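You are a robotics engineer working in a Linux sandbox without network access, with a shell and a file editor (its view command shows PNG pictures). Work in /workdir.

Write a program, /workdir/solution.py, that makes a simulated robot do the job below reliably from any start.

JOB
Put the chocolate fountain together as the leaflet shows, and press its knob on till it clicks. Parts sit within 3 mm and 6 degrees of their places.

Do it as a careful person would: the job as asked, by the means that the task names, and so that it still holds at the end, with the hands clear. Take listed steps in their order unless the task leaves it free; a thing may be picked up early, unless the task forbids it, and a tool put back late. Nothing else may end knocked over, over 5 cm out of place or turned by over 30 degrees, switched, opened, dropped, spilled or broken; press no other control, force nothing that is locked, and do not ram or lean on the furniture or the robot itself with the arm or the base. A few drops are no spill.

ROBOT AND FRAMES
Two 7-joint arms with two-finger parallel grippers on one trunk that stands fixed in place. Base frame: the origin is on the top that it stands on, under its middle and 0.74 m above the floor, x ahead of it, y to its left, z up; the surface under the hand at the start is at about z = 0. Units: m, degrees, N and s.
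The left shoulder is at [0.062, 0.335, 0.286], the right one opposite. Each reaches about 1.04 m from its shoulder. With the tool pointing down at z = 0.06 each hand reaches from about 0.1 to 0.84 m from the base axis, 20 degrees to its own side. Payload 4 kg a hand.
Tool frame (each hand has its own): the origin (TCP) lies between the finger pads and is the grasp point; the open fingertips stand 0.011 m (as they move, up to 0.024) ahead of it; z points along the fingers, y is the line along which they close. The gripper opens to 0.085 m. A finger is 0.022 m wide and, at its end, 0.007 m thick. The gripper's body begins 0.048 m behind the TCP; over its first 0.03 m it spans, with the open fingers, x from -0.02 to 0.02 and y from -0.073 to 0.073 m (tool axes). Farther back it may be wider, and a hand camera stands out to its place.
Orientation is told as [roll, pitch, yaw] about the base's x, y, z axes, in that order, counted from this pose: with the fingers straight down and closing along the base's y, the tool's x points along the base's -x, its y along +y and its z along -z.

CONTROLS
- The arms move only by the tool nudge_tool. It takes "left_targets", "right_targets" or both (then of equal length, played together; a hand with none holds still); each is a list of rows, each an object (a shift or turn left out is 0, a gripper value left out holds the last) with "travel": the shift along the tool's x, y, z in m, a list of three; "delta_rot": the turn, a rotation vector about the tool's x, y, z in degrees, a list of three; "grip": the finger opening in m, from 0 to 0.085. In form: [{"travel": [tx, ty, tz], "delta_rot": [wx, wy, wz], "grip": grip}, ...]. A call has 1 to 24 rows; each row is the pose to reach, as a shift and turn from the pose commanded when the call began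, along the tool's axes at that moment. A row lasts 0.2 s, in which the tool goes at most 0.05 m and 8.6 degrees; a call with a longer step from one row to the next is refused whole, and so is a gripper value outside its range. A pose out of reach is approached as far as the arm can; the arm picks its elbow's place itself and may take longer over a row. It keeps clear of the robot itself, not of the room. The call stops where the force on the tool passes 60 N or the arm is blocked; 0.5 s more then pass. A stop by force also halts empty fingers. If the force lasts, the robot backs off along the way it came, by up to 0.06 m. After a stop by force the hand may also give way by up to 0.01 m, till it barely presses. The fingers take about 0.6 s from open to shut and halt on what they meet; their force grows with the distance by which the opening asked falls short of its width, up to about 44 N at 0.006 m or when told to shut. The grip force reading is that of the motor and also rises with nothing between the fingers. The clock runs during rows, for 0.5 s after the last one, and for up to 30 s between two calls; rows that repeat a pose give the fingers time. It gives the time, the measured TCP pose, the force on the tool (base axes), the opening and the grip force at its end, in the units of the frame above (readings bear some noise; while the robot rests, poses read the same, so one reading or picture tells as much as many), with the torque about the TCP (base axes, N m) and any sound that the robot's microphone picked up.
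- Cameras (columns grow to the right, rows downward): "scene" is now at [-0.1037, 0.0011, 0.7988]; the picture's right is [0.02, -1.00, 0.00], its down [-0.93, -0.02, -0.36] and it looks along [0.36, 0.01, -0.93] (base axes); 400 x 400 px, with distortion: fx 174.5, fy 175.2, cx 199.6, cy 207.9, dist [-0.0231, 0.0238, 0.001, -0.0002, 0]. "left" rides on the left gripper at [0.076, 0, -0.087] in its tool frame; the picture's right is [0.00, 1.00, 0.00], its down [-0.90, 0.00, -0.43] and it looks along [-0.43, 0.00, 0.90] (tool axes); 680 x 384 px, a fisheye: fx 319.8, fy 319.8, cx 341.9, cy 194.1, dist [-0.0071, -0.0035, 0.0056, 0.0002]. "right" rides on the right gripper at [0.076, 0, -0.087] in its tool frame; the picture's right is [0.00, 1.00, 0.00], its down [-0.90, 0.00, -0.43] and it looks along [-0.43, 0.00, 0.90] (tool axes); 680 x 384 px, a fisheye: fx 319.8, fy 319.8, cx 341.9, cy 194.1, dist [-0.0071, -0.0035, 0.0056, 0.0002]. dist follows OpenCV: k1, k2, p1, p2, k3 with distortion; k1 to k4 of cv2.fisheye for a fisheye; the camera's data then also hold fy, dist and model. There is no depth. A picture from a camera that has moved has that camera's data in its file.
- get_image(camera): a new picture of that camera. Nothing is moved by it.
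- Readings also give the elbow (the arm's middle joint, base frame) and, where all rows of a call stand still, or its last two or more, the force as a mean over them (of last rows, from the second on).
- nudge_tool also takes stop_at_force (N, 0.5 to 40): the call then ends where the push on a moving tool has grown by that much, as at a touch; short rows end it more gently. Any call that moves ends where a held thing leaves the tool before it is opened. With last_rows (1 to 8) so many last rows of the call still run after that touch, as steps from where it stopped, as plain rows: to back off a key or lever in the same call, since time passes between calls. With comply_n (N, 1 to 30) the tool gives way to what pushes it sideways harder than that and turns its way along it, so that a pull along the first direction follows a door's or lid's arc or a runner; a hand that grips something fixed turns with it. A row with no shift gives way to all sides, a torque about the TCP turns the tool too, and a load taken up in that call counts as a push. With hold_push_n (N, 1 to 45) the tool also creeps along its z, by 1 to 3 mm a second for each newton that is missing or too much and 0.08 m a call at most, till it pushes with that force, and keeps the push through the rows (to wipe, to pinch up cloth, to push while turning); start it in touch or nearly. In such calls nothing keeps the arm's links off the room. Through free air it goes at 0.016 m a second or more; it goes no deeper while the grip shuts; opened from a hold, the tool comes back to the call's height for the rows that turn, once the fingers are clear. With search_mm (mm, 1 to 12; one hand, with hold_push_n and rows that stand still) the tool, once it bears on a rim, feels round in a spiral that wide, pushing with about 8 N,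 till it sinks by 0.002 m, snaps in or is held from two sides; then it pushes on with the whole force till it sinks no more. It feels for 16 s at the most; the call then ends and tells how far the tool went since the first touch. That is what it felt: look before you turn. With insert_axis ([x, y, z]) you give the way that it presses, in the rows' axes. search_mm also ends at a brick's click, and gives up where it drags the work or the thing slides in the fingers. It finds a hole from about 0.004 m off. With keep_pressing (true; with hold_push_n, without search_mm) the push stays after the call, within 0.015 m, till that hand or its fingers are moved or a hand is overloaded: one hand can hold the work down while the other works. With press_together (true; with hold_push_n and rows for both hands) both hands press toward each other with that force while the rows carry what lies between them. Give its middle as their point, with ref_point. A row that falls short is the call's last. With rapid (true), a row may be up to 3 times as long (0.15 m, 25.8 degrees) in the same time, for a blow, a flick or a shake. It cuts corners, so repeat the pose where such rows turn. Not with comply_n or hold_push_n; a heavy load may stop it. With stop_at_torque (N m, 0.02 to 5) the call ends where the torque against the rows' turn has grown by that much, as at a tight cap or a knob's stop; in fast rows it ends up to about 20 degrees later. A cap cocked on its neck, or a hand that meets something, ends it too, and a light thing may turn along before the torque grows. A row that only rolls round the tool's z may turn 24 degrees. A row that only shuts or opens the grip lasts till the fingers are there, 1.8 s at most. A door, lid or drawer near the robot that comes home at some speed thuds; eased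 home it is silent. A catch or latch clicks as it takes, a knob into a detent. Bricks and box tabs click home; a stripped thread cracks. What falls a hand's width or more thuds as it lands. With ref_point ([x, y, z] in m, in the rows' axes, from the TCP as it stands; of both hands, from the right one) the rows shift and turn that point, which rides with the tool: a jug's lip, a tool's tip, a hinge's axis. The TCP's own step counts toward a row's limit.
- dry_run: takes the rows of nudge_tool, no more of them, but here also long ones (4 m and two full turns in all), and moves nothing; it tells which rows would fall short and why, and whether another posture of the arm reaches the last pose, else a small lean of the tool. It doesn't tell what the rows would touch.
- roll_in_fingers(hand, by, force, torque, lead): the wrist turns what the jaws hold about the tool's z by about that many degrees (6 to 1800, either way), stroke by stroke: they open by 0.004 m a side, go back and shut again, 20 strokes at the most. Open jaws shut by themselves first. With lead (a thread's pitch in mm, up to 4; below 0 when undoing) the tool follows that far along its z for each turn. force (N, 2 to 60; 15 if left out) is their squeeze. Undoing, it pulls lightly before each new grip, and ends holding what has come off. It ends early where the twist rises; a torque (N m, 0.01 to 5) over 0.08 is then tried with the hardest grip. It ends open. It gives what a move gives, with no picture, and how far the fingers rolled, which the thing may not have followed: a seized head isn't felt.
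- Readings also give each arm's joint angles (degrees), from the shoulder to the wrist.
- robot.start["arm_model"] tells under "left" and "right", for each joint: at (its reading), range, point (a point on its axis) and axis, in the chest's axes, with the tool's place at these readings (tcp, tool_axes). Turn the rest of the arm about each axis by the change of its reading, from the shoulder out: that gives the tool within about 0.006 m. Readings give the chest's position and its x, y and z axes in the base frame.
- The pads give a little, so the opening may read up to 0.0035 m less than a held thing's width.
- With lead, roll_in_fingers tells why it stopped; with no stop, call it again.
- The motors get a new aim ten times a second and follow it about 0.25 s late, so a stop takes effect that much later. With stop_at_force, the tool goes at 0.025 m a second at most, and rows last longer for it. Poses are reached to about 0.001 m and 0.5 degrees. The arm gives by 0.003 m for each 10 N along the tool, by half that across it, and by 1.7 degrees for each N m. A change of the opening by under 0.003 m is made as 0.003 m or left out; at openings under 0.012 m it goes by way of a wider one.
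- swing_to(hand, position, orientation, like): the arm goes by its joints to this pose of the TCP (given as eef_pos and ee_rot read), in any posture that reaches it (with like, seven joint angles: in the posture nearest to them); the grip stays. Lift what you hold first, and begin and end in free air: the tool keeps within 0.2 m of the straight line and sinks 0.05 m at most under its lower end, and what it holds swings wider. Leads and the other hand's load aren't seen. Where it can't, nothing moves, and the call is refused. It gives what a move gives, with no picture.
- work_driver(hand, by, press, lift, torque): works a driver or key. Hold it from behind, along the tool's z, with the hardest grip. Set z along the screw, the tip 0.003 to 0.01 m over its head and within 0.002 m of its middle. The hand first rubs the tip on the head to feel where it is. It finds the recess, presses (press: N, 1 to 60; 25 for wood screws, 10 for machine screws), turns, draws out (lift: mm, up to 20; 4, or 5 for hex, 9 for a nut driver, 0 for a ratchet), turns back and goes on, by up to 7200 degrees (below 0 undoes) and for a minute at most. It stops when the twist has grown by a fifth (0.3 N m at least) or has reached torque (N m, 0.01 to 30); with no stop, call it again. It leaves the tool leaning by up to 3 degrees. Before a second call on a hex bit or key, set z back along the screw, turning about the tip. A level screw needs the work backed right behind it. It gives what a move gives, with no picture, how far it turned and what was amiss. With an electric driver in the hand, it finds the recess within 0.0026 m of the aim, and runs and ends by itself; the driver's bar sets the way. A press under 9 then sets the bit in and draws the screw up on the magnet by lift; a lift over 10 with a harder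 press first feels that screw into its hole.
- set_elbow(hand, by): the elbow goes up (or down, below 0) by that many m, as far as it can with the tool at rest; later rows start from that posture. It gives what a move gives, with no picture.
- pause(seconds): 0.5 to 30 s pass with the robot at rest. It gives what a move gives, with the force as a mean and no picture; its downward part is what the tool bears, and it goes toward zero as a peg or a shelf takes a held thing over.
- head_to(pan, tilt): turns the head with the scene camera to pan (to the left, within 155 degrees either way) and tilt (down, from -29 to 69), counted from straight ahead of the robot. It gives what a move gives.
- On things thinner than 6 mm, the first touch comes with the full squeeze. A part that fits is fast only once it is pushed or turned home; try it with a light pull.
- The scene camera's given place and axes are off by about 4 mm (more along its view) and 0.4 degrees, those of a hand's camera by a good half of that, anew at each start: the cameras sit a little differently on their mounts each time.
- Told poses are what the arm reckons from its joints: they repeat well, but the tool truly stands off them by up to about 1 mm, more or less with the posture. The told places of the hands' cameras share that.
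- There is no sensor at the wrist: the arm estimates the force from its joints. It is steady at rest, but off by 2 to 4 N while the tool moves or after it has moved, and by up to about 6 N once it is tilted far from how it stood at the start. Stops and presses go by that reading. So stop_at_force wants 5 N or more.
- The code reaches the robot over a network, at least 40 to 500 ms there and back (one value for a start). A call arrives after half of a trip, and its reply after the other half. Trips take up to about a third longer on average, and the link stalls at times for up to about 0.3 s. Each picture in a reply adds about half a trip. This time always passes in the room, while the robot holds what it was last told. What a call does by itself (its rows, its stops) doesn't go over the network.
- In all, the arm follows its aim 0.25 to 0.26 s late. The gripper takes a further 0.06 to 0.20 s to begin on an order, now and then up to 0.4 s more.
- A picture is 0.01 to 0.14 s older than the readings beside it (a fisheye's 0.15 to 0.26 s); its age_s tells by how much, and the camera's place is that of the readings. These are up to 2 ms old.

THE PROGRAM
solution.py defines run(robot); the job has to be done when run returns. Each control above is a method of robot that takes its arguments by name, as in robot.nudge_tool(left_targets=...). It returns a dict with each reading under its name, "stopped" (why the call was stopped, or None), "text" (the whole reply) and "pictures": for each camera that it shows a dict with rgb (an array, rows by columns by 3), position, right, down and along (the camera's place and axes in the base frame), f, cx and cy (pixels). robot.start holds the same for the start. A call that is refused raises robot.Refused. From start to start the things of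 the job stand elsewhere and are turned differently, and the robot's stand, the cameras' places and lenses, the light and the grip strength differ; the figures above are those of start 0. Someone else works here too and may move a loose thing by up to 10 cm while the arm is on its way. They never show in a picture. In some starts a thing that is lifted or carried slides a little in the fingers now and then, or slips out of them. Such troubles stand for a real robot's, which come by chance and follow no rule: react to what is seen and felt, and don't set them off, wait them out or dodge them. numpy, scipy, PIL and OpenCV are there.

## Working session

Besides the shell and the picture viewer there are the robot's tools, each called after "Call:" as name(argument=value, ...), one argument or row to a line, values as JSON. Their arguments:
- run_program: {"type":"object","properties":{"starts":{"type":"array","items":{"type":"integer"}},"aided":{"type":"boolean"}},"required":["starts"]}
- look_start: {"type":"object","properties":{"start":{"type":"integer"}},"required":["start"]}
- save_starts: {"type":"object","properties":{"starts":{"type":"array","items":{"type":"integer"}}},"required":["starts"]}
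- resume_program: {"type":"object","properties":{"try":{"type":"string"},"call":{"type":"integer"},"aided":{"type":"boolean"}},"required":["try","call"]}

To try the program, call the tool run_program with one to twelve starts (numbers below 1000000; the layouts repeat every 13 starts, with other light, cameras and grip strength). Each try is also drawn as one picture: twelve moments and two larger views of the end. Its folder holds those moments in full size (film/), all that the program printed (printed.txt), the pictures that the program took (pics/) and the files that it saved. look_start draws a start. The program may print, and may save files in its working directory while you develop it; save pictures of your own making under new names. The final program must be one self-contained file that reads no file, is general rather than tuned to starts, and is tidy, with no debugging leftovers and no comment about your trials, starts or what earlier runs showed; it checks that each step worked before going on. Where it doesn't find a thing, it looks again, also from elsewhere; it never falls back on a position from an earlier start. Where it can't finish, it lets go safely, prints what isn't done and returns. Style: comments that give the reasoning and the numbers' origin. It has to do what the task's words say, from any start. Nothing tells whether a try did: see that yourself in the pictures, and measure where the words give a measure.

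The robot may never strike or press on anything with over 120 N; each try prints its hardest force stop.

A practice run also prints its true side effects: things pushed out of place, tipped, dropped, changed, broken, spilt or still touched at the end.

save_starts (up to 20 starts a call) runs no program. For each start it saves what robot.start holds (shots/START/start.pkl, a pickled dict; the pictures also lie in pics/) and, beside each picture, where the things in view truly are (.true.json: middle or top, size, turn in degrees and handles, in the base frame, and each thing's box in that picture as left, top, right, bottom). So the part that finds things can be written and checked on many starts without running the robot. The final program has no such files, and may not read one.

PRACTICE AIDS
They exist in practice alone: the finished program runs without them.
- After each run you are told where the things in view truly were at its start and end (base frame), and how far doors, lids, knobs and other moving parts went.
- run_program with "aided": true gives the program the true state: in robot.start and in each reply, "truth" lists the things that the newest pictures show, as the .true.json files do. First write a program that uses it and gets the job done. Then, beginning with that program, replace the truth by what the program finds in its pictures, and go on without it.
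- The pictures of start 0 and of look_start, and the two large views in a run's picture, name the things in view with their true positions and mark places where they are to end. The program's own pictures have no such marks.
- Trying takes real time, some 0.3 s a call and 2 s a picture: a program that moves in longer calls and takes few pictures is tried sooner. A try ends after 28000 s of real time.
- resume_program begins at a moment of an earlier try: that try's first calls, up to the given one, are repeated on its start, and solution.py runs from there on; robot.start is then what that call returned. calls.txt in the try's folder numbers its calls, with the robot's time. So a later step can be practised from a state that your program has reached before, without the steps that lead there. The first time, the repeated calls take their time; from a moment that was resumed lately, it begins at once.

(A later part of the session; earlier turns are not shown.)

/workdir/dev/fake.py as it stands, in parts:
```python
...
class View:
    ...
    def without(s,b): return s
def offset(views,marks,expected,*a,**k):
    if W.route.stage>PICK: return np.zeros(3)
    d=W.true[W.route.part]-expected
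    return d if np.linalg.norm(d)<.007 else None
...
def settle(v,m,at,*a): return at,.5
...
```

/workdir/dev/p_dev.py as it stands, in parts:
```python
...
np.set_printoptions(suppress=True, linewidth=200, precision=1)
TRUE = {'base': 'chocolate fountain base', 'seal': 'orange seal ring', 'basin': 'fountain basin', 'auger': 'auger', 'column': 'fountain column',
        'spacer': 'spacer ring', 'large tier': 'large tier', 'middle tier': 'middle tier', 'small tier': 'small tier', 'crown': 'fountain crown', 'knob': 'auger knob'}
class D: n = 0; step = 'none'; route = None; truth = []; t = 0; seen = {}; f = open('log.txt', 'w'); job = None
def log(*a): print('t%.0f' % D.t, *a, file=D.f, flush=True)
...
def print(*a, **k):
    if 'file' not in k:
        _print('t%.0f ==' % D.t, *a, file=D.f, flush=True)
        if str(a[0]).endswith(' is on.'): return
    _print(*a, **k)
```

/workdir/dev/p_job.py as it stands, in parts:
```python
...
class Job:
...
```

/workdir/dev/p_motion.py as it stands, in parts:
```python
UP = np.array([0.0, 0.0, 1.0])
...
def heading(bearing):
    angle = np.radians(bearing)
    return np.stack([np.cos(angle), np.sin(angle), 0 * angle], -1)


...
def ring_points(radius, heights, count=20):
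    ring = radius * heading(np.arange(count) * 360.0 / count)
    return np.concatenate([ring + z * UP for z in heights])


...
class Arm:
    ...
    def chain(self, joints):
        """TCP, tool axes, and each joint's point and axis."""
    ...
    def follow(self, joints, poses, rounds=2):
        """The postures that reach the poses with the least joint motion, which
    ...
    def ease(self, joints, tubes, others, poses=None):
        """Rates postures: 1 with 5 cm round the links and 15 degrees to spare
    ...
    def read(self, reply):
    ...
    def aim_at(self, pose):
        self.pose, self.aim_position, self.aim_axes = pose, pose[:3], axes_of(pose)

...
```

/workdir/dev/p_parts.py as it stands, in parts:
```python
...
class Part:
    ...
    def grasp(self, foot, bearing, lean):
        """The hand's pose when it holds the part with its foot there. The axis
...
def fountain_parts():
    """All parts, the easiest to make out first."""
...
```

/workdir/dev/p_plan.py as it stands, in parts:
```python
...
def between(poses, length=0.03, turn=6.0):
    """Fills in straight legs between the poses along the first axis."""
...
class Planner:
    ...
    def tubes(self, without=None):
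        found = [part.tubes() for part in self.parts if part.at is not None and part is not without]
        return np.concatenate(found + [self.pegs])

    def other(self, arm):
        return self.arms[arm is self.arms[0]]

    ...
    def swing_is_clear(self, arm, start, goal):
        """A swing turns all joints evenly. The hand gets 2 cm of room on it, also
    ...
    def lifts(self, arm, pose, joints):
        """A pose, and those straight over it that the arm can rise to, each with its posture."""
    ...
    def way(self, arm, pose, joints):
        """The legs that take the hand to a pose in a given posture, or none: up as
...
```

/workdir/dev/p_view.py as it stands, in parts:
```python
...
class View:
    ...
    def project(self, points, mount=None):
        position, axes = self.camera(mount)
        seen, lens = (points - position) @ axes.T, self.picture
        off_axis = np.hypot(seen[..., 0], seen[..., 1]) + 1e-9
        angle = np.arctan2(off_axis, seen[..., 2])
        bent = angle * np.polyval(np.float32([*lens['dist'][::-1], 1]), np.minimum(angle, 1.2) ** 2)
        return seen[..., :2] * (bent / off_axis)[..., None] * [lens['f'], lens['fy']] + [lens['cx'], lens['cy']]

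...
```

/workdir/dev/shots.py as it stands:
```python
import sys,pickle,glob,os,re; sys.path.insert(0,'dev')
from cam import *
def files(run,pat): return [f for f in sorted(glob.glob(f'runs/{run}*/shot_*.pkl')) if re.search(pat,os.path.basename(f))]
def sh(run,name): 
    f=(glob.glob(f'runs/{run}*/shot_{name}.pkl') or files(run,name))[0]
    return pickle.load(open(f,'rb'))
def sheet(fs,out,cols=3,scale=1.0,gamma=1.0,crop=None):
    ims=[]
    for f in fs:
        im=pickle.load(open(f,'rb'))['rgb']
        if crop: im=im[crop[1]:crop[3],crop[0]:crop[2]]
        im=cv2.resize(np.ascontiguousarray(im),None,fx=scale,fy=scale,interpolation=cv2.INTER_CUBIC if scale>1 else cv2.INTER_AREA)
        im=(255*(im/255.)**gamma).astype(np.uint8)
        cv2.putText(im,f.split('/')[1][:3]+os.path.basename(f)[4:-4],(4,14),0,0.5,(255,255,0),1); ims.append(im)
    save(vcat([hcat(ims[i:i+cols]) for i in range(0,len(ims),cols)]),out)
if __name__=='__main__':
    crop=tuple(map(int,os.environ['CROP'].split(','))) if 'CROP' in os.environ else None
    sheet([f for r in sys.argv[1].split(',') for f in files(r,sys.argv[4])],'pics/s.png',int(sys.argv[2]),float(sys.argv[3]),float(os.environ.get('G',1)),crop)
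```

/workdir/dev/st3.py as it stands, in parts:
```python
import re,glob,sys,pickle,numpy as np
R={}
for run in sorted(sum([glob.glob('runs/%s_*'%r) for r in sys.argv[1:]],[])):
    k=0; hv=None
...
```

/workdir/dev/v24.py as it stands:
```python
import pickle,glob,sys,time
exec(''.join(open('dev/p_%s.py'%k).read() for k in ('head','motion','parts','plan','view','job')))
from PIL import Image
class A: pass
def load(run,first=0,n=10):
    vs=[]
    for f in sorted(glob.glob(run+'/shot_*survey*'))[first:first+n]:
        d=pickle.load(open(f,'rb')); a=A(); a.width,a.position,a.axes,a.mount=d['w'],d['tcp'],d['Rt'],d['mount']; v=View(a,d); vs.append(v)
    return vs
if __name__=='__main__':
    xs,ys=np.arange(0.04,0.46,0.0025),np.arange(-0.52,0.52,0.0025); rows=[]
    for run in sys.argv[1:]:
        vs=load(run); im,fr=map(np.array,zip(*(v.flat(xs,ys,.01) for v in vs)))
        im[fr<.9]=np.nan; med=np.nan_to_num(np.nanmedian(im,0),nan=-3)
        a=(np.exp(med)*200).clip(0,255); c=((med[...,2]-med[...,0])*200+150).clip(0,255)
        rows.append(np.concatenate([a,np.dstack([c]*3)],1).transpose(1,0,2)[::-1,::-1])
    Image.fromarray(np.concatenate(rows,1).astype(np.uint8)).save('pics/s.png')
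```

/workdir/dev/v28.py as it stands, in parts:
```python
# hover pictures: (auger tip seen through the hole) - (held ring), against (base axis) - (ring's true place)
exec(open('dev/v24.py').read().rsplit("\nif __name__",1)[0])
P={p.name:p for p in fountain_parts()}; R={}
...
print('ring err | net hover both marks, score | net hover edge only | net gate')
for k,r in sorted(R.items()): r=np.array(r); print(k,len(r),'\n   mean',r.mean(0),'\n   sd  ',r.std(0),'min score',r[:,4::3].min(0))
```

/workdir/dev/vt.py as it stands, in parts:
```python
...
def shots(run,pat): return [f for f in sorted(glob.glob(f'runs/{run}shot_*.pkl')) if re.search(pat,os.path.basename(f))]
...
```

```bash
cd /workdir; export OMP_NUM_THREADS=1 OPENBLAS_NUM_THREADS=1; for s in 45 47 50 51; do sed -n '/SMALL TIER/,/CROWN/p' runs/013_start$s/log.txt | grep -v "_look\|_pick" | cut -c1-130 | tail -9; done; sed -n '/LARGE TIER/,/SPACER/p' runs/013_start50/log.txt | grep -v "_look\|_pick" | cut -c1-130; cat > dev/t7.py <<'E'
import pickle,sys
exec(''.join(open('dev/p_%s.py'%k).read() for k in ('head','motion','parts','plan','view','job')))
np.set_printoptions(suppress=True,linewidth=200,precision=3)
class R: start=pickle.load(open('shots/%s/start.pkl'%sys.argv[1],'rb'))
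job=Job(R)
for a in job.arms:
    print(a.side,a.pose,a.joints,a.parked,a.limits)
    goal=np.r_[0.27, a.sign * max(a.sign * a.pose[1], 0.15), 0.30, a.pose[3:]]; q=a.joints[None]
    for p in between(np.stack([a.pose,goal])): q=a.follow(q,p[None])
    a.joints=q[0]; a.aim_at(goal); print(' after',q[0],a.ease(q,job.plan.tubes(),job.plan.other(a).parked_outline))
    for pose,j in job.plan.lifts(a,a.pose,a.joints):
        path=np.linspace(j,a.parked,12); print('  ',pose,a.ease(path,job.plan.tubes(),job.plan.other(a).parked_outline),a.chain(path)[0][:,2].min(),job.plan.swing_is_clear(a,j,a.parked))
    print(len(job.plan.way(a,a.park,a.parked)))
E
python3 dev/t7.py 43; python3 dev/t7.py 4
```

```text
t465    061_smalltier_gate column score 0.40 off [-0.7 -0.2] err [ 0.5 -1.1  0. ]
t468    062_smalltier_hover small tier score 0.33 off [ 0.5 -1.3] err [ 1.1 -1.3  0. ]
t472    063_smalltier_hover small tier score 0.27 off [-2.   4.8] err [0.2 3.9 0. ]
t472    063_smalltier_hover auger score 0.38 off [ 0.5 -0.7] err [ 0.7 -0.7  0. ]
t472    centre [ 2.3 -5.5]
t477     r [204.6   4.8 257.7] F [-0.2  0.4  1.7] w 0.0405 stopped in row 18 (right hand): the force on the tool changed by as mu 
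t477    short -0.6
t480 == The small tier is on.
t480 CROWN right merit 2.69 [ 160.  -355.6   44.2  160.   -40. ] [120. -40.] to [201.2  15.1 250. ]
t485    061_smalltier_gate column score 0.37 off [-0.2 -0.4] err [ 0.4 -0.8  0. ]
t488    062_smalltier_hover small tier score 0.36 off [ 0.7 -0.7] err [ 1.1 -1.5  1. ]
t493    063_smalltier_hover small tier score 0.25 off [1.3 4.4] err [1.9 3.9 0. ]
t493    063_smalltier_hover auger score 0.49 off [ 0.8 -0.8] err [ 0.4 -1.2  0. ]
t493    centre [-0.4 -4.8]
t498     r [186.1  -8.2 258.7] F [ 0.2 -0.5  1.7] w 0.0405 stopped in row 17 (right hand): the force on the tool changed by as mu 
t498    short 0.4
t502 == The small tier is on.
t502 CROWN right merit 2.68 [ 159.7 -354.5   44.2  160.   -40. ] [120. -40.] to [184.6   1.6 250. ]
t542    073_smalltier_gate column score 0.38 off [ 0.3 -1. ] err [ 0.1 -2.   0. ] tilt 1
t545    074_smalltier_hover small tier score 0.36 off [-0.6 -0.7] err [ 0.5 -1.7  0. ]
t550    075_smalltier_hover small tier score 0.29 off [ 0.7 -0.8] err [ 0.5 -1.8  0. ]
t550    075_smalltier_hover auger score 0.41 off [ 0.4 -2. ] err [ 0.2 -2.   0. ]
t550    centre [-0.3 -1.1]
t554     r [220.1   6.2 258.6] F [ 0.7 -0.7 -0.4] w 0.0403 stopped in row 18 (right hand): the force on the tool changed by as mu 
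t554    short 0.3
t558 == The small tier is on.
t558 CROWN right merit 2.69 [ 159.9 -355.6   44.2  160.   -40. ] [110. -40.] to [217.8  14.  250. ]
t445    061_smalltier_gate column score 0.37 off [0.2 0. ] err [ 0.5 -0.7  0. ]
t448    062_smalltier_hover small tier score 0.31 off [0.7 0.5] err [ 1.2 -0.2  0. ]
t452    063_smalltier_hover small tier score 0.28 off [2.1 4.2] err [2.5 3.4 0. ]
t452    063_smalltier_hover auger score 0.38 off [ 1.4 -1. ] err [ 1.8 -0.8  0. ]
t452    centre [-0.1 -5.3]
t457     r [188.6   7.8 257.9] F [ 1.8 -0.7  0.4] w 0.0408 stopped in row 18 (right hand): the force on the tool changed by as mu 
t457    short -0.4
t461 == The small tier is on.
t461 CROWN right merit 2.72 [ 160.1 -354.5   44.2  160.   -40. ] [120. -40.] to [186.4  19.3 250. ]
t363 LARGE TIER right merit 1.98 [ 287.5 -196.8   51.7  120.   -56. ] [110. -56.] to [217.8  14.  122. ]
t377    grip 0.0403 22.5
t382    049_largetier_gate column score 0.24 off [-0.9 -0.6] err [-0.1 -1.6  0. ]
t385    050_largetier_hover large tier score 0.34 off [ 0.1 -0.9] err [ 1.1 -2.4  0. ]
t390    051_largetier_hover large tier score 0.33 off [-1.3 -0.7] err [ 0.5 -1.7  0. ]
t390    051_largetier_hover auger score 0.17 off [-0.7  2.7] err [0.1 2.6 0. ]
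t390    centre [0.2 3.1]
t400     r [219.8   8.1 164. ] F [ 2.4  0.2 -0.3] w 0.0403 stopped in row 19 (right hand): the force on the tool changed by as mu 
t400    short 0.3
t404 == The large tier is on.
t404 SPACER right merit 2.32 [ 161.9 -158.8   39.9  140.   -50. ] [110. -50.] to [217.8  14.  158. ]
left [  0.376   0.02    0.359 180.     -0.   ] [ 46.   17.7   2.4  75.6  -0.7  86.7 136.4] [-25.549 -13.986   1.033 119.639   0.266  74.352 136.493] [[-175. -126. -175.    2. -175. -117. -175.]
 [ 175.  126.  175.  145.  175.  117.  175.]]
 after [ 43.417  -3.158   2.894 111.061   0.175  72.101 139.432] [1.]
   [  0.27   0.15   0.3  180.    -0.  ] [1. 1. 1. 1. 1. 1. 1. 1. 1. 1. 1. 1.] 0.2999999999984701 True
   [  0.27   0.15   0.36 180.     0.  ] [1. 1. 1. 1. 1. 1. 1. 1. 1. 1. 1. 1.] 0.2999999999984701 True
   [  0.27   0.15   0.42 180.     0.  ] [1. 1. 1. 1. 1. 1. 1. 1. 1. 1. 1. 1.] 0.2999999999984701 True
   [  0.27   0.15   0.48 180.     0.  ] [0.714 0.95  1.    1.    1.    1.    1.    1.    1.    1.    1.    1.   ] 0.2999999999984701 True
3
right [  0.394  -0.374   0.306 179.9    -0.   ] [  14.6    4.6   24.4  102.3   -2.    73.5 -169.7] [-25.548 -13.994   1.039 119.622   0.264  74.366 136.489] [[-175. -126. -175.    2. -175. -117. -175.]
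 [ 175.  126.  175.  145.  175.  117.  175.]]
 after [  15.543  -13.708   21.103  118.801    5.094   74.072 -176.486] [-0.374]
   [  0.27   -0.374   0.3   179.9    -0.   ] [-0.374  1.     1.     1.     1.     1.     1.     1.     1.     1.     1.     1.   ] 0.29999999999856275 False
0
left [  0.376   0.011   0.324 180.2    -0.1  ] [ 31.9  20.7 -19.5  79.2   6.8  81.5 128.4] [-25.534 -13.992   1.042 119.622   0.262  74.374 136.475] [[-175. -126. -175.    2. -175. -117. -175.]
 [ 175.  126.  175.  145.  175.  117.  175.]]
 after [ 21.482  -2.677 -17.736 110.427  -0.924  72.209 140.884] [1.]
   [  0.27   0.15   0.3  180.2   -0.1 ] [1. 1. 1. 1. 1. 1. 1. 1. 1. 1. 1. 1.] 0.2999999999983528 True
   [  0.27   0.15   0.36 180.2   -0.1 ] [1. 1. 1. 1. 1. 1. 1. 1. 1. 1. 1. 1.] 0.2999999999983528 True
   [  0.27   0.15   0.42 180.2   -0.1 ] [1. 1. 1. 1. 1. 1. 1. 1. 1. 1. 1. 1.] 0.2999999999983528 True
   [  0.27   0.15   0.48 180.2   -0.1 ] [0.705 0.941 1.    1.    1.    1.    1.    1.    1.    1.    1.    1.   ] 0.2999999999983528 True
3
right [  0.387  -0.382   0.366 179.9    -0.1  ] [103.8 -33.5  72.1  94.5  31.9  96.1 148.7] [-25.552 -13.995   1.04  119.608   0.256  74.378 136.49 ] [[-175. -126. -175.    2. -175. -117. -175.]
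 [ 175.  126.  175.  145.  175.  117.  175.]]
 after [ 82.533 -38.801  50.595 119.206  28.907  88.178 139.808] [1.]
   [  0.27   -0.382   0.3   179.9    -0.1  ] [1. 1. 1. 1. 1. 1. 1. 1. 1. 1. 1. 1.] 0.2999999999985226 True
   [  0.27   -0.382   0.36  179.9    -0.1  ] [1. 1. 1. 1. 1. 1. 1. 1. 1. 1. 1. 1.] 0.2999999999985226 True
   [  0.27   -0.382   0.42  179.9    -0.1  ] [0.587 0.834 1.    1.    1.    1.    1.    1.    1.    1.    1.    1.   ] 0.2999999999985226 True
3
```

```bash
cd /workdir; export OMP_NUM_THREADS=1 OPENBLAS_NUM_THREADS=1; ls runs/013_start45 | grep hover | tr '\n' ' '; cat > /tmp/a.py <<'E'
import sys; sys.path.insert(0,'dev'); sys.argv=['x']
exec(open('dev/shots.py').read().split("if __name__")[0])
fs=files('013_start45','06[23]_small')+files('013_start47','06[23]_small')+files('013_start50','05[01]_large')
sheet(fs,'pics/s.png',2,1.3,.7,(120,60,560,384))
E
python3 /tmp/a.py
```

```text
shot_014_seal_hover.pkl shot_019_basin_hover.pkl shot_022_auger_hover.pkl shot_027_column_hover.pkl shot_032_spacer_hover.pkl shot_033_spacer_hover.pkl shot_038_largetier_hover.pkl shot_039_largetier_hover.pkl shot_044_spacer_hover.pkl shot_045_spacer_hover.pkl shot_050_middletier_hover.pkl shot_051_middletier_hover.pkl shot_056_spacer_hover.pkl shot_057_spacer_hover.pkl shot_062_smalltier_hover.pkl shot_063_smalltier_hover.pkl shot_068_crown_hover.pkl shot_069_crown_hover.pkl shot_074_knob_hover.pkl 
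```

View /workdir/pics/s.png

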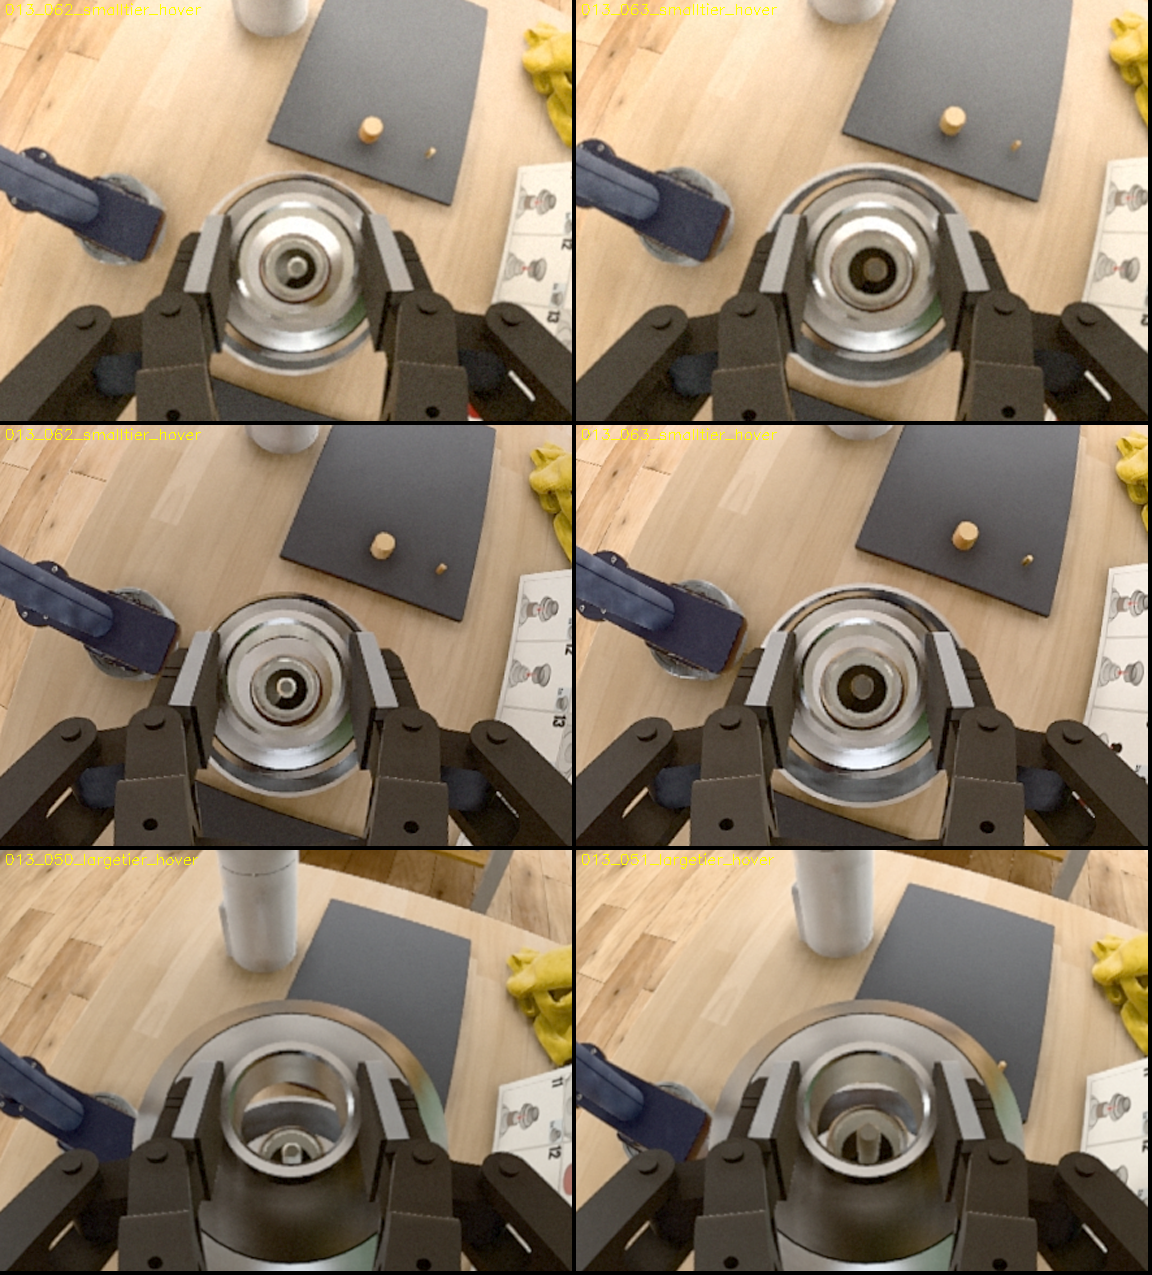

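Call:
save_starts(
  starts=[1000,1001,1002,1003,1004,1005,1006,1007,1008,1009,1010,1011,1012,1013,1014,1015,1016,1017,1018,1019],
)

```text
shots/1000: start.pkl, pics/000_scene.true.json, pics/000_right.true.json, pics/000_left.true.json
shots/1001: start.pkl, pics/000_scene.true.json, pics/000_right.true.json, pics/000_left.true.json
shots/1002: start.pkl, pics/000_scene.true.json, pics/000_right.true.json, pics/000_left.true.json
shots/1003: start.pkl, pics/000_scene.true.json, pics/000_right.true.json, pics/000_left.true.json
shots/1004: start.pkl, pics/000_scene.true.json, pics/000_right.true.json, pics/000_left.true.json
shots/1005: start.pkl, pics/000_scene.true.json, pics/000_right.true.json, pics/000_left.true.json
shots/1006: start.pkl, pics/000_scene.true.json, pics/000_right.true.json, pics/000_left.true.json
shots/1007: start.pkl, pics/000_scene.true.json, pics/000_right.true.json, pics/000_left.true.json
shots/1008: start.pkl, pics/000_scene.true.json, pics/000_right.true.json, pics/000_left.true.json
shots/1009: start.pkl, pics/000_scene.true.json, pics/000_right.true.json, pics/000_left.true.json
shots/1010: start.pkl, pics/000_scene.true.json, pics/000_right.true.json, pics/000_left.true.json
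shots/1011: start.pkl, pics/000_scene.true.json, pics/000_right.true.json, pics/000_left.true.json
shots/1012: start.pkl, pics/000_scene.true.json, pics/000_right.true.json, pics/000_left.true.json
shots/1013: start.pkl, pics/000_scene.true.json, pics/000_right.true.json, pics/000_left.true.json
shots/1014: start.pkl, pics/000_scene.true.json, pics/000_right.true.json, pics/000_left.true.json
shots/1015: start.pkl, pics/000_scene.true.json, pics/000_right.true.json, pics/000_left.true.json
shots/1016: start.pkl, pics/000_scene.true.json, pics/000_right.true.json, pics/000_left.true.json
shots/1017: start.pkl, pics/000_scene.true.json, pics/000_right.true.json, pics/000_left.true.json
shots/1018: start.pkl, pics/000_scene.true.json, pics/000_right.true.json, pics/000_left.true.json
shots/1019: start.pkl, pics/000_scene.true.json, pics/000_right.true.json, pics/000_left.true.json
```

```bash
cd /workdir; export OMP_NUM_THREADS=1 OPENBLAS_NUM_THREADS=1; cat > dev/v29.py <<'E'
# gate / hover / low pictures: net aim error of several ways to measure tip - ring
exec(open('dev/v24.py').read().rsplit("\nif __name__",1)[0])
P={p.name:p for p in fountain_parts()}; R={}
TRUE={'spacer':'spacer ring','large tier':'large tier','middle tier':'middle tier','small tier':'small tier','crown':'fountain crown'}
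def view(f):
    d=pickle.load(open(f,'rb')); a=A(); a.width,a.position,a.axes,a.mount=d['w'],d['tcp'],d['Rt'],d['mount']; return View(a,d),d
def ride(v,d,to):
    v=v.without([]); v.told_position=v.told_position+to['tcp']-d['tcp']; return v
for run in sorted(sum([glob.glob('runs/%s_*'%r) for r in sys.argv[1:]],[])):
    fs=sorted(glob.glob(run+'/shot_*')); T={}
    for i,f in enumerate(fs):
        d=pickle.load(open(f,'rb'))
        for x in d['truth']: T[x['name']]=np.array(x['centre'])
        n=[k for k in TRUE if f.endswith(k.replace(' ','')+'_hover.pkl') and 'hover' in fs[i-1]]
        if not n: continue
        (g,dg),(h,dh),(l,d)=(view(x) for x in fs[i-2:i+1]); p=P[n[0]]; pose=d['pose']; hang=-p.grasp(np.zeros(3),pose[3],pose[4])[:3]; b=heading(pose[3])[:2]; M=np.array([b,[-b[1],b[0]]])
        g0=g.without([dg['tcp']+hang+p.hull]); at=np.r_[T['chocolate fountain base'][:2],.094]; exp=d['tcp']+hang
        c=[np.array(x['centre'])-p.height/2*UP for x in d['truth'] if x['name']==TRUE[n[0]]]
        ring=min(c,key=lambda a:np.linalg.norm(a-exp)); out=[]
        G,H=ride(g,dg,d),ride(h,dh,d)
        for vs in([G,H],[G,H,l],[G,l]):
            o=offset(vs,p.marks,exp); out+=[*(M@(exp+o-ring)[:2]*1000),0]
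        e=np.array(out[:2])
        m=P['auger'].marks
        for vs,marks in(([l],m[:2]),([l],m[:1]),([g0,l],m[:2]),([g0],m[:2])):
            o=offset(vs,marks,at,least=0); sc=settle(vs,marks,at)[1]; out+=[*(M@o[:2]*1000-e),sc]
        R.setdefault((n[0],round(pose[4])),[]).append(out)
np.set_printoptions(precision=2,suppress=True,linewidth=220,floatmode='fixed')
print('ring err GH | GHL | GL || net: low | low edge | gate+low | gate')
for k,r in sorted(R.items()): r=np.array(r); print(k,len(r),'\n   mean',r.mean(0),'\n   sd  ',r.std(0),'\n   max',np.hypot(r[:,0::3],r[:,1::3]).max(0),'min score',r[:,11::3].min(0))
E
python3 dev/v29.py 013; python3 - <<'E'
import pickle,glob,numpy as np
np.set_printoptions(suppress=True,linewidth=200,precision=2)
for f in sorted(glob.glob('/workdir/shots/10??/start.pkl')):
    s=pickle.load(open(f,'rb')); print(f[15:19],*[np.array(s[h+k]).round(2 if 'pos' in k else 0) for h in('left','right') for k in('_eef_pos','_joint angles')])
E
```

```text
ring err GH | GHL | GL || net: low | low edge | gate+low | gate
('crown', -40) 11 
   mean [-0.88 -0.26  0.00 -0.78 -0.47  0.00 -0.78 -0.69  0.00  0.24  0.02  0.52  0.40 -0.07  0.55  0.29  0.07  0.43  0.49  0.21  0.30] 
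   sd   [0.61 0.49 0.00 0.62 0.56 0.00 0.55 0.48 0.00 0.63 0.45 0.04 0.53 0.45 0.02 0.66 0.48 0.04 0.81 0.56 0.05] 
   max [1.79 1.86 1.99 1.76 1.61 1.94 2.16] min score [0.43 0.50 0.37 0.22]
('large tier', -56) 11 
   mean [-0.65 -0.58  0.00 -0.67 -0.55  0.00 -0.65 -0.55  0.00  2.20 -1.15  0.19 -5.03  0.40  0.28  0.50  0.36  0.22  0.59  0.42  0.34] 
   sd   [0.56 0.51 0.00 0.55 0.51 0.00 0.56 0.50 0.00 3.30 4.94 0.03 1.94 0.42 0.02 0.84 0.51 0.02 0.53 0.48 0.04] 
   max [1.82 1.79 1.84 7.16 7.44 1.56 1.52] min score [0.16 0.26 0.17 0.27]
('middle tier', -40) 11 
   mean [-0.79 -0.50  0.00 -0.79 -0.51  0.00 -0.81 -0.48  0.00 -0.19  0.17  0.39  0.28  0.26  0.45  0.43  0.20  0.35  1.15  0.25  0.32] 
   sd   [0.55 0.51 0.00 0.56 0.52 0.00 0.54 0.53 0.00 0.64 0.36 0.08 0.69 0.37 0.04 0.67 0.40 0.04 0.54 0.48 0.04] 
   max [1.67 1.63 1.66 1.19 1.19 1.38 1.79] min score [0.18 0.40 0.26 0.27]
('small tier', -40) 10 
   mean [-0.94 -0.60  0.00 -0.91 -0.56  0.00 -0.85 -0.49  0.00 -0.03  0.20  0.38  0.55  0.08  0.45  0.36  0.22  0.33  1.37  0.26  0.30] 
   sd   [0.58 0.36 0.00 0.58 0.32 0.00 0.60 0.27 0.00 0.69 0.50 0.08 0.32 0.43 0.05 0.47 0.55 0.04 0.65 0.57 0.04] 
   max [2.22 2.16 2.14 1.43 1.15 1.19 2.35] min score [0.19 0.35 0.23 0.22]
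('small tier', -30) 1 
   mean [-0.76 -0.50  0.00 -0.68 -0.47  0.00 -0.66 -0.53  0.00  3.39  0.28  0.36  3.24  0.28  0.39  3.30  0.30  0.26  0.75  1.08  0.30] 
   sd   [0.00 0.00 0.00 0.00 0.00 0.00 0.00 0.00 0.00 0.00 0.00 0.00 0.00 0.00 0.00 0.00 0.00 0.00 0.00 0.00 0.00] 
   max [0.92 0.83 0.85 3.40 3.25 3.32 1.32] min score [0.36 0.39 0.26 0.30]
('spacer', -56) 11 
   mean [-1.04 -0.60  0.00 -0.98 -0.63  0.00 -0.96 -0.65  0.00 -1.62  0.24  0.27 -2.33  0.33  0.32 -0.41  0.35  0.28  0.64  0.38  0.30] 
   sd   [0.50 0.40 0.00 0.49 0.40 0.00 0.49 0.37 0.00 3.96 0.65 0.04 3.79 0.70 0.04 3.17 0.65 0.04 0.42 0.65 0.05] 
   max [2.25 2.16 2.15 7.35 7.33 7.29 1.76] min score [0.21 0.28 0.20 0.20]
('spacer', -50) 11 
   mean [-0.76 -0.48  0.00 -0.76 -0.46  0.00 -0.79 -0.41  0.00 -4.31  0.31  0.27 -4.42  0.21  0.40 -0.40  0.17  0.29  0.64  0.20  0.31] 
   sd   [0.55 0.49 0.00 0.55 0.50 0.00 0.57 0.52 0.00 2.24 0.40 0.03 2.71 0.37 0.04 2.61 0.33 0.04 0.57 0.44 0.04] 
   max [1.68 1.86 2.08 6.07 6.03 6.02 1.83] min score [0.23 0.32 0.22 0.23]
('spacer', -40) 11 
   mean [-0.80 -0.59  0.00 -0.79 -0.62  0.00 -0.85 -0.66  0.00  0.35  0.10  0.50  0.57  0.08  0.56  0.40  0.15  0.41  0.07  0.29  0.29] 
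   sd   [0.46 0.36 0.00 0.45 0.37 0.00 0.49 0.39 0.00 0.56 0.48 0.04 0.52 0.52 0.02 0.55 0.50 0.02 1.59 0.63 0.04] 
   max [1.59 1.54 1.57 1.64 1.67 1.64 4.87] min score [0.43 0.51 0.38 0.23]
1000 [0.38 0.03 0.36] [ 46.  17.   3.  77.  -1.  86. 137.] [ 0.34 -0.31  0.38] [ 98. -26.  62.  99.  22.  93. 143.]
1001 [0.38 0.02 0.3 ] [ 27.  21. -26.  85.   9.  76. 127.] [ 0.38 -0.39  0.37] [102. -34.  70.  95.  32.  97. 149.]
1002 [ 0.37 -0.04  0.33] [ 54.  24.   8.  71.  -3.  85. 134.] [ 0.39 -0.38  0.31] [  12.    4.   23.  102.   -2.   74. -169.]
1003 [ 0.38 -0.01  0.33] [ 47.  21.   0.  77.  -0.  83. 134.] [ 0.48 -0.57  0.33] [ -35.   25.   -9.   71.    4.   84. -153.]
1004 [0.37 0.05 0.37] [ 36.  15.  -7.  77.   2.  88. 136.] [ 0.37 -0.39  0.36] [100. -35.  69.  97.  33.  96. 148.]
1005 [0.38 0.02 0.28] [ 39.  20.  -8.  86.   3.  74. 133.] [ 0.35 -0.3   0.38] [109. -32.  62.  98.  28.  97. 133.]
1006 [0.37 0.04 0.34] [ 39.  16.  -5.  81.   2.  83. 136.] [ 0.38 -0.39  0.35] [103. -36.  70.  97.  34.  96. 146.]
1007 [0.38 0.02 0.36] [ 50.  18.   8.  75.  -2.  88. 138.] [ 0.3  -0.35  0.31] [ -96.  -27.  -58.  112.  -22.   84. -137.]
1008 [0.38 0.02 0.34] [ 44.  18.  -0.  79.   0.  83. 136.] [ 0.33 -0.32  0.38] [ 94. -27.  58. 101.  23.  94. 143.]
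1009 [0.38 0.   0.36] [ 46.  20.   0.  73.  -0.  87. 134.] [ 0.35 -0.3   0.38] [109. -31.  63.  98.  28.  96. 134.]
1010 [0.37 0.03 0.27] [ 40.  20.  -5.  90.   2.  71. 135.] [ 0.35 -0.3   0.38] [109. -32.  63.  98.  28.  97. 134.]
1011 [ 0.37 -0.04  0.34] [ 52.  24.   5.  69.  -2.  87. 132.] [ 0.34 -0.3   0.38] [ 99. -25.  64.  99.  22.  93. 143.]
1012 [0.37 0.03 0.35] [ 41.  16.  -2.  79.   1.  84. 136.] [ 0.35 -0.3   0.38] [110. -30.  64.  98.  27.  96. 134.]
1013 [0.37 0.04 0.28] [ 37.  18.  -8.  90.   3.  71. 135.] [ 0.37 -0.4   0.37] [ 99. -34.  68.  95.  32.  97. 150.]
1014 [0.38 0.01 0.34] [ 45.  20.  -1.  77.   0.  83. 134.] [ 0.39 -0.38  0.3 ] [  13.    4.   24.  104.   -2.   72. -169.]
1015 [0.38 0.01 0.32] [ 47.  19.   2.  80.  -1.  81. 136.] [ 0.37 -0.4   0.34] [ 99. -38.  68. 101.  34.  94. 147.]
1016 [0.37 0.05 0.32] [ 38.  16.  -5.  85.   2.  79. 136.] [ 0.38 -0.39  0.35] [102. -38.  68.  99.  35.  96. 145.]
1017 [0.38 0.02 0.37] [ 46.  18.   3.  74.  -1.  88. 136.] [ 0.36 -0.29  0.38] [110. -29.  67.  97.  26.  95. 136.]
1018 [ 0.38 -0.02  0.34] [ 47.  22.  -1.  72.   0.  86. 132.] [ 0.34 -0.31  0.38] [ 98. -26.  62.  99.  23.  93. 143.]
1019 [0.38 0.02 0.35] [ 46.  18.   2.  78.  -1.  84. 137.] [ 0.36 -0.29  0.35] [112. -32.  66. 101.  29.  93. 132.]
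```

```bash
cd /workdir; export OMP_NUM_THREADS=1 OPENBLAS_NUM_THREADS=1; python3 - <<'E'
s=open('dev/v29.py').read()
s=s.replace("for vs in([G,H],[G,H,l],[G,l]):","for vs in([G,H],):")
s=s.replace("""        for vs,marks in(([l],m[:2]),([l],m[:1]),([g0,l],m[:2]),([g0],m[:2])):
            o=offset(vs,marks,at,least=0); sc=settle(vs,marks,at)[1]; out+=[*(M@o[:2]*1000-e),sc]
""","""        sv=np.r_[np.array(re.findall(r'to \\[(.*?)\\]',open(run+'/log.txt').read())[-1].split(),float)[:2]/1000,.094]
        out+=[*(M@(sv-at)[:2]*1000-e),0]; out+=[*(M@((sv-at)-(exp-ring))[:2]*1000),0]
        lm=l.without([]); keep=np.zeros_like(lm.free); cv2.fillConvexPoly(keep,cv2.convexHull(l.project(exp+ring_points(.015,[p.height])).round().astype(np.int32)),1); lm.free*=keep
        for vs,marks,reach in(([l],m[:2],.0025),([g0,l],m[:2],.0025),([lm],m[:2],.0025),([g0,lm],m[:2],.007),([g0],m[:2],.0025)):
            o=offset(vs,marks,sv,reach,least=0); sc=settle(vs,marks,sv,reach)[1]; out+=[*(M@(sv+o-at)[:2]*1000-e),sc]
""")
s=s.replace("print('ring err GH | GHL | GL || net: low | low edge | gate+low | gate')","print('ring err | net: survey+ring | blind || low | gate+low | masked low | gate+masked 7 | gate')")
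s=s.replace("P={","import re\nP={",1)
open('dev/v30.py','w').write(s)
E
python3 dev/v30.py 013;  sed -n '/SMALL TIER/,/CROWN/p' runs/013_start46/log.txt | grep -v "_look\|_pick\|search" | cut -c1-130 | tail -12
```

```text
ring err | net: survey+ring | blind || low | gate+low | masked low | gate+masked 7 | gate
('crown', -40) 11 
   mean [-0.88 -0.26  0.00  1.16  0.25  0.00  0.68  0.11  0.00  0.26  0.03  0.53  0.30  0.09  0.43  0.26  0.03  0.53  0.30  0.09  0.43  0.55  0.20  0.30] 
   sd   [0.61 0.49 0.00 0.36 0.45 0.00 0.63 0.66 0.00 0.61 0.44 0.04 0.64 0.46 0.04 0.61 0.44 0.04 0.64 0.46 0.04 0.84 0.56 0.05] 
   max [1.79 1.95 1.93 1.76 1.89 1.76 1.89 2.32] min score [0.43 0.37 0.43 0.37 0.22]
('large tier', -56) 11 
   mean [-0.65 -0.58  0.00  0.93  0.56  0.00  0.76 -0.05  0.00  3.76  1.56  0.12  0.53  0.35  0.22  3.76  1.56  0.12 -0.68  0.38  0.22  0.71  0.42  0.34] 
   sd   [0.56 0.51 0.00 0.60 0.32 0.00 0.58 0.50 0.00 0.99 0.82 0.02 0.81 0.48 0.02 0.99 0.82 0.02 2.68 0.46 0.02 0.55 0.49 0.04] 
   max [1.82 1.89 1.69 5.28 1.55 5.28 6.74 1.55] min score [0.07 0.17 0.07 0.17 0.27]
('middle tier', -40) 11 
   mean [-0.79 -0.50  0.00  1.08  0.50  0.00  0.69  0.07  0.00 -0.18  0.17  0.39  0.45  0.23  0.35 -0.18  0.17  0.39  0.45  0.23  0.35  1.23  0.29  0.32] 
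   sd   [0.55 0.51 0.00 0.54 0.34 0.00 0.54 0.45 0.00 0.63 0.36 0.08 0.62 0.41 0.04 0.63 0.36 0.08 0.62 0.41 0.04 0.53 0.47 0.04] 
   max [1.67 2.05 1.48 1.19 1.44 1.19 1.44 1.91] min score [0.19 0.26 0.19 0.26 0.28]
('small tier', -40) 10 
   mean [-0.94 -0.60  0.00  1.26  0.54  0.00  1.05 -0.01  0.00 -0.00  0.18  0.39  0.38  0.23  0.33 -0.00  0.18  0.39  0.38  0.23  0.33  1.57  0.27  0.30] 
   sd   [0.58 0.36 0.00 0.46 0.47 0.00 0.55 0.67 0.00 0.66 0.50 0.08 0.46 0.53 0.04 0.66 0.50 0.08 0.46 0.53 0.04 0.50 0.59 0.04] 
   max [2.22 2.31 2.00 1.27 1.18 1.27 1.18 2.44] min score [0.19 0.24 0.19 0.24 0.22]
('small tier', -30) 1 
   mean [-0.76 -0.50  0.00  0.39  1.28  0.00 -0.58  0.96  0.00  3.04  0.33  0.35  3.05  0.35  0.26  3.04  0.33  0.35  3.22  0.32  0.26  0.68  1.12  0.30] 
   sd   [0.00 0.00 0.00 0.00 0.00 0.00 0.00 0.00 0.00 0.00 0.00 0.00 0.00 0.00 0.00 0.00 0.00 0.00 0.00 0.00 0.00 0.00 0.00 0.00] 
   max [0.92 1.34 1.12 3.06 3.07 3.06 3.24 1.31] min score [0.35 0.26 0.35 0.26 0.30]
('spacer', -56) 11 
   mean [-1.04 -0.60  0.00  1.32  0.56  0.00  1.40  0.17  0.00  1.53  0.07  0.25  1.14  0.30  0.26  1.53  0.07  0.25 -0.29  0.33  0.27  0.74  0.38  0.30] 
   sd   [0.50 0.40 0.00 0.48 0.51 0.00 0.33 0.70 0.00 0.51 0.45 0.04 0.41 0.64 0.05 0.51 0.45 0.04 2.96 0.67 0.04 0.42 0.64 0.05] 
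   max [2.25 2.34 2.08 2.27 1.90 2.27 6.60 1.77] min score [0.19 0.20 0.19 0.20 0.20]
('spacer', -50) 11 
   mean [-0.76 -0.48  0.00  1.03  0.46  0.00  0.82 -0.02  0.00  0.94  0.06  0.24  0.67  0.13  0.28  0.94  0.06  0.24 -0.40  0.17  0.29  0.71  0.20  0.31] 
   sd   [0.55 0.49 0.00 0.40 0.49 0.00 0.91 0.60 0.00 0.40 0.36 0.03 0.67 0.36 0.04 0.40 0.36 0.03 2.63 0.33 0.03 0.57 0.43 0.04] 
   max [1.68 1.89 2.11 1.52 1.60 1.52 6.09 1.88] min score [0.18 0.20 0.18 0.22 0.23]
('spacer', -40) 11 
   mean [-0.80 -0.59  0.00  1.09  0.58  0.00  0.91  0.10  0.00  0.38  0.10  0.49  0.41  0.16  0.41  0.38  0.10  0.49  0.41  0.16  0.41  0.60  0.26  0.30] 
   sd   [0.46 0.36 0.00 0.34 0.49 0.00 0.73 0.74 0.00 0.56 0.49 0.04 0.58 0.51 0.03 0.56 0.49 0.04 0.58 0.51 0.03 0.52 0.61 0.04] 
   max [1.59 1.79 2.44 1.66 1.67 1.66 1.67 1.76] min score [0.42 0.38 0.42 0.38 0.22]
t490   views 10 [array([-2. , -0.8,  0.3, -0.2,  0.2,  0.3]), array([ 2. ,  0.5,  0.3,  0.2, -0.2,  0.2])]
t490 SMALL TIER right merit 2.43 [ 235.9 -397.    55.   200.   -30. ] [100. -30.] to [203.3  17.5 214. ]
t509    grip 0.0407 35.6
t516    074_smalltier_gate column score 0.32 off [ 0.5 -0.3] err [-0.1 -0.8  0. ]
t518    075_smalltier_hover small tier score 0.38 off [ 0.5 -0.7] err [ 0.3 -0.5  1. ]
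t523    076_smalltier_hover small tier score 0.37 off [-0.  0.] err [ 0.3 -0.5  1. ]
t523    076_smalltier_hover auger score 0.34 off [0.4 3.1] err [-0.2  2.6  0. ]
t523    centre [-0.2  0.3]
t527     r [204.6  13.  259.7] F [1.9 0.7 1. ] w 0.0407 stopped in row 17 (right hand): the force on the tool changed by as mu []
t527    short 0.7
t531 == The small tier is on.
t531 CROWN right merit 2.68 [ 159.6 -356.6   44.2  150.   -40. ] [120. -40.] to [203.3  17.5 250. ]
```

```bash
cd /workdir; export OMP_NUM_THREADS=1 OPENBLAS_NUM_THREADS=1; cat > /tmp/b.py <<'E'
import pickle,glob,numpy as np,re
np.set_printoptions(precision=2,suppress=True,linewidth=220,floatmode='fixed')
R={}
for run in sorted(glob.glob('runs/013_*')):
    fs=sorted(glob.glob(run+'/shot_*'))
    for i,f in enumerate(fs):
        if 'hover' not in f: continue
        d=pickle.load(open(f,'rb')); b=np.radians(d['pose'][3]); M=np.array([[np.cos(b),np.sin(b)],[-np.sin(b),np.cos(b)]])
        R.setdefault((f.split('_')[-2],'low' if 'hover' in fs[i-1] else 'hover'),[]).append(M@(d['tcp']-d['pose'][:3])[:2]*1000)
for k,r in sorted(R.items()): print(k,len(r),np.mean(r,0),np.std(r,0))
E
python3 /tmp/b.py; sed -n '/def aim/,/def lower/p' dev/p_job.py
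```

```text
('auger', 'hover') 11 [-0.26 -0.11] [0.41 0.44]
('basin', 'hover') 11 [-0.33  0.07] [0.54 0.44]
('column', 'hover') 11 [-0.04 -0.10] [0.35 0.38]
('crown', 'hover') 11 [-0.11  0.30] [0.19 0.29]
('crown', 'low') 11 [0.21 0.07] [0.22 0.23]
('knob', 'hover') 11 [0.02 0.16] [0.29 0.24]
('largetier', 'hover') 11 [-0.16  0.17] [0.39 0.35]
('largetier', 'low') 11 [-0.05  0.08] [0.36 0.27]
('middletier', 'hover') 11 [-0.07  0.01] [0.34 0.23]
('middletier', 'low') 11 [-0.02  0.01] [0.28 0.31]
('seal', 'hover') 11 [-0.09  0.28] [0.35 0.30]
('smalltier', 'hover') 11 [-0.03  0.17] [0.21 0.23]
('smalltier', 'low') 11 [ 0.07 -0.00] [0.22 0.29]
('spacer', 'hover') 33 [-0.05  0.28] [0.29 0.24]
('spacer', 'low') 33 [0.14 0.04] [0.23 0.20]
    def aim(self, route, step):
        """Brings the part over the fountain. One camera sees both, so its own error drops out."""
        arm, part, poses = route.arm, route.part, route.poses
        hang = route.goal - poses[SEAT, :3]
        gate = View(arm, arm.look())
        if step.sight:
            target = self.plan.placed(step.sight)
            marks = [mark for mark in target.marks if target.at[2] + mark.height / 1000 > route.goal[2] - 0.02]
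            off = offset([gate.without([arm.position + hang + part.hull])], marks, target.at)
            if off is None:
                raise Surprise(f'found the {target.name} gone from its place')
            poses[HOVER:, :3] += off
        before = arm.position
        self.carry(route, HOVER)
        # The part rides with the camera, so the two pictures show it against two backgrounds.
        gate.told_position += arm.position - before
        views = [gate, View(arm, arm.look())]
        if part.foot:
            # The auger's flights look much like its foot and score up to 0.35.
            off = offset(views, [Mark(0, (part.foot,), near_half=True)], arm.pose[:3] + hang, 0.015, least=0.35)
        else:
            off = offset(views, part.marks, arm.pose[:3] + hang)
        if off is None:
            return
        if part.foot:
            # A long part whose foot is off along the pads hangs askew: the hand leans to set it upright.
            askew = off @ heading(arm.pose[3])
            poses[HOVER:, 4] += np.degrees(askew / -hang[2])
            off = off - askew * heading(arm.pose[3])
        poses[HOVER:, :3] -= off
        self.carry(route, HOVER)

    def centre(self, route):
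        """The column has 3 mm of play, so a ring that enters over it is steered to the
        auger's axis on its way down. That is aimed with the auger's tip inside the ring."""
        arm, seat = route.arm, route.poses[SEAT]
        auger, column = self.plan.placed('auger'), self.plan.placed('column')
        foot = column.at + (column.height + 0.007) * UP
        arm.move(at_height(arm.pose, seat[2] + foot[2] - route.goal[2]), step=0.004, stop_at_force=8)
        views = [View(arm, arm.look())]
        ring, tip = offset(views, route.part.marks, foot), offset(views, auger.marks[:2], auger.at)
        # A tip that is farther off than that play has been pushed aside by a leaning column.
        if tip is None or np.linalg.norm(tip) > 0.003:
            tip = 0.0
        if ring is not None:
            seat[:2] = (arm.position + tip - ring)[:2]

    @staticmethod
    def lower(arm, pose, beyond=0.015):
```

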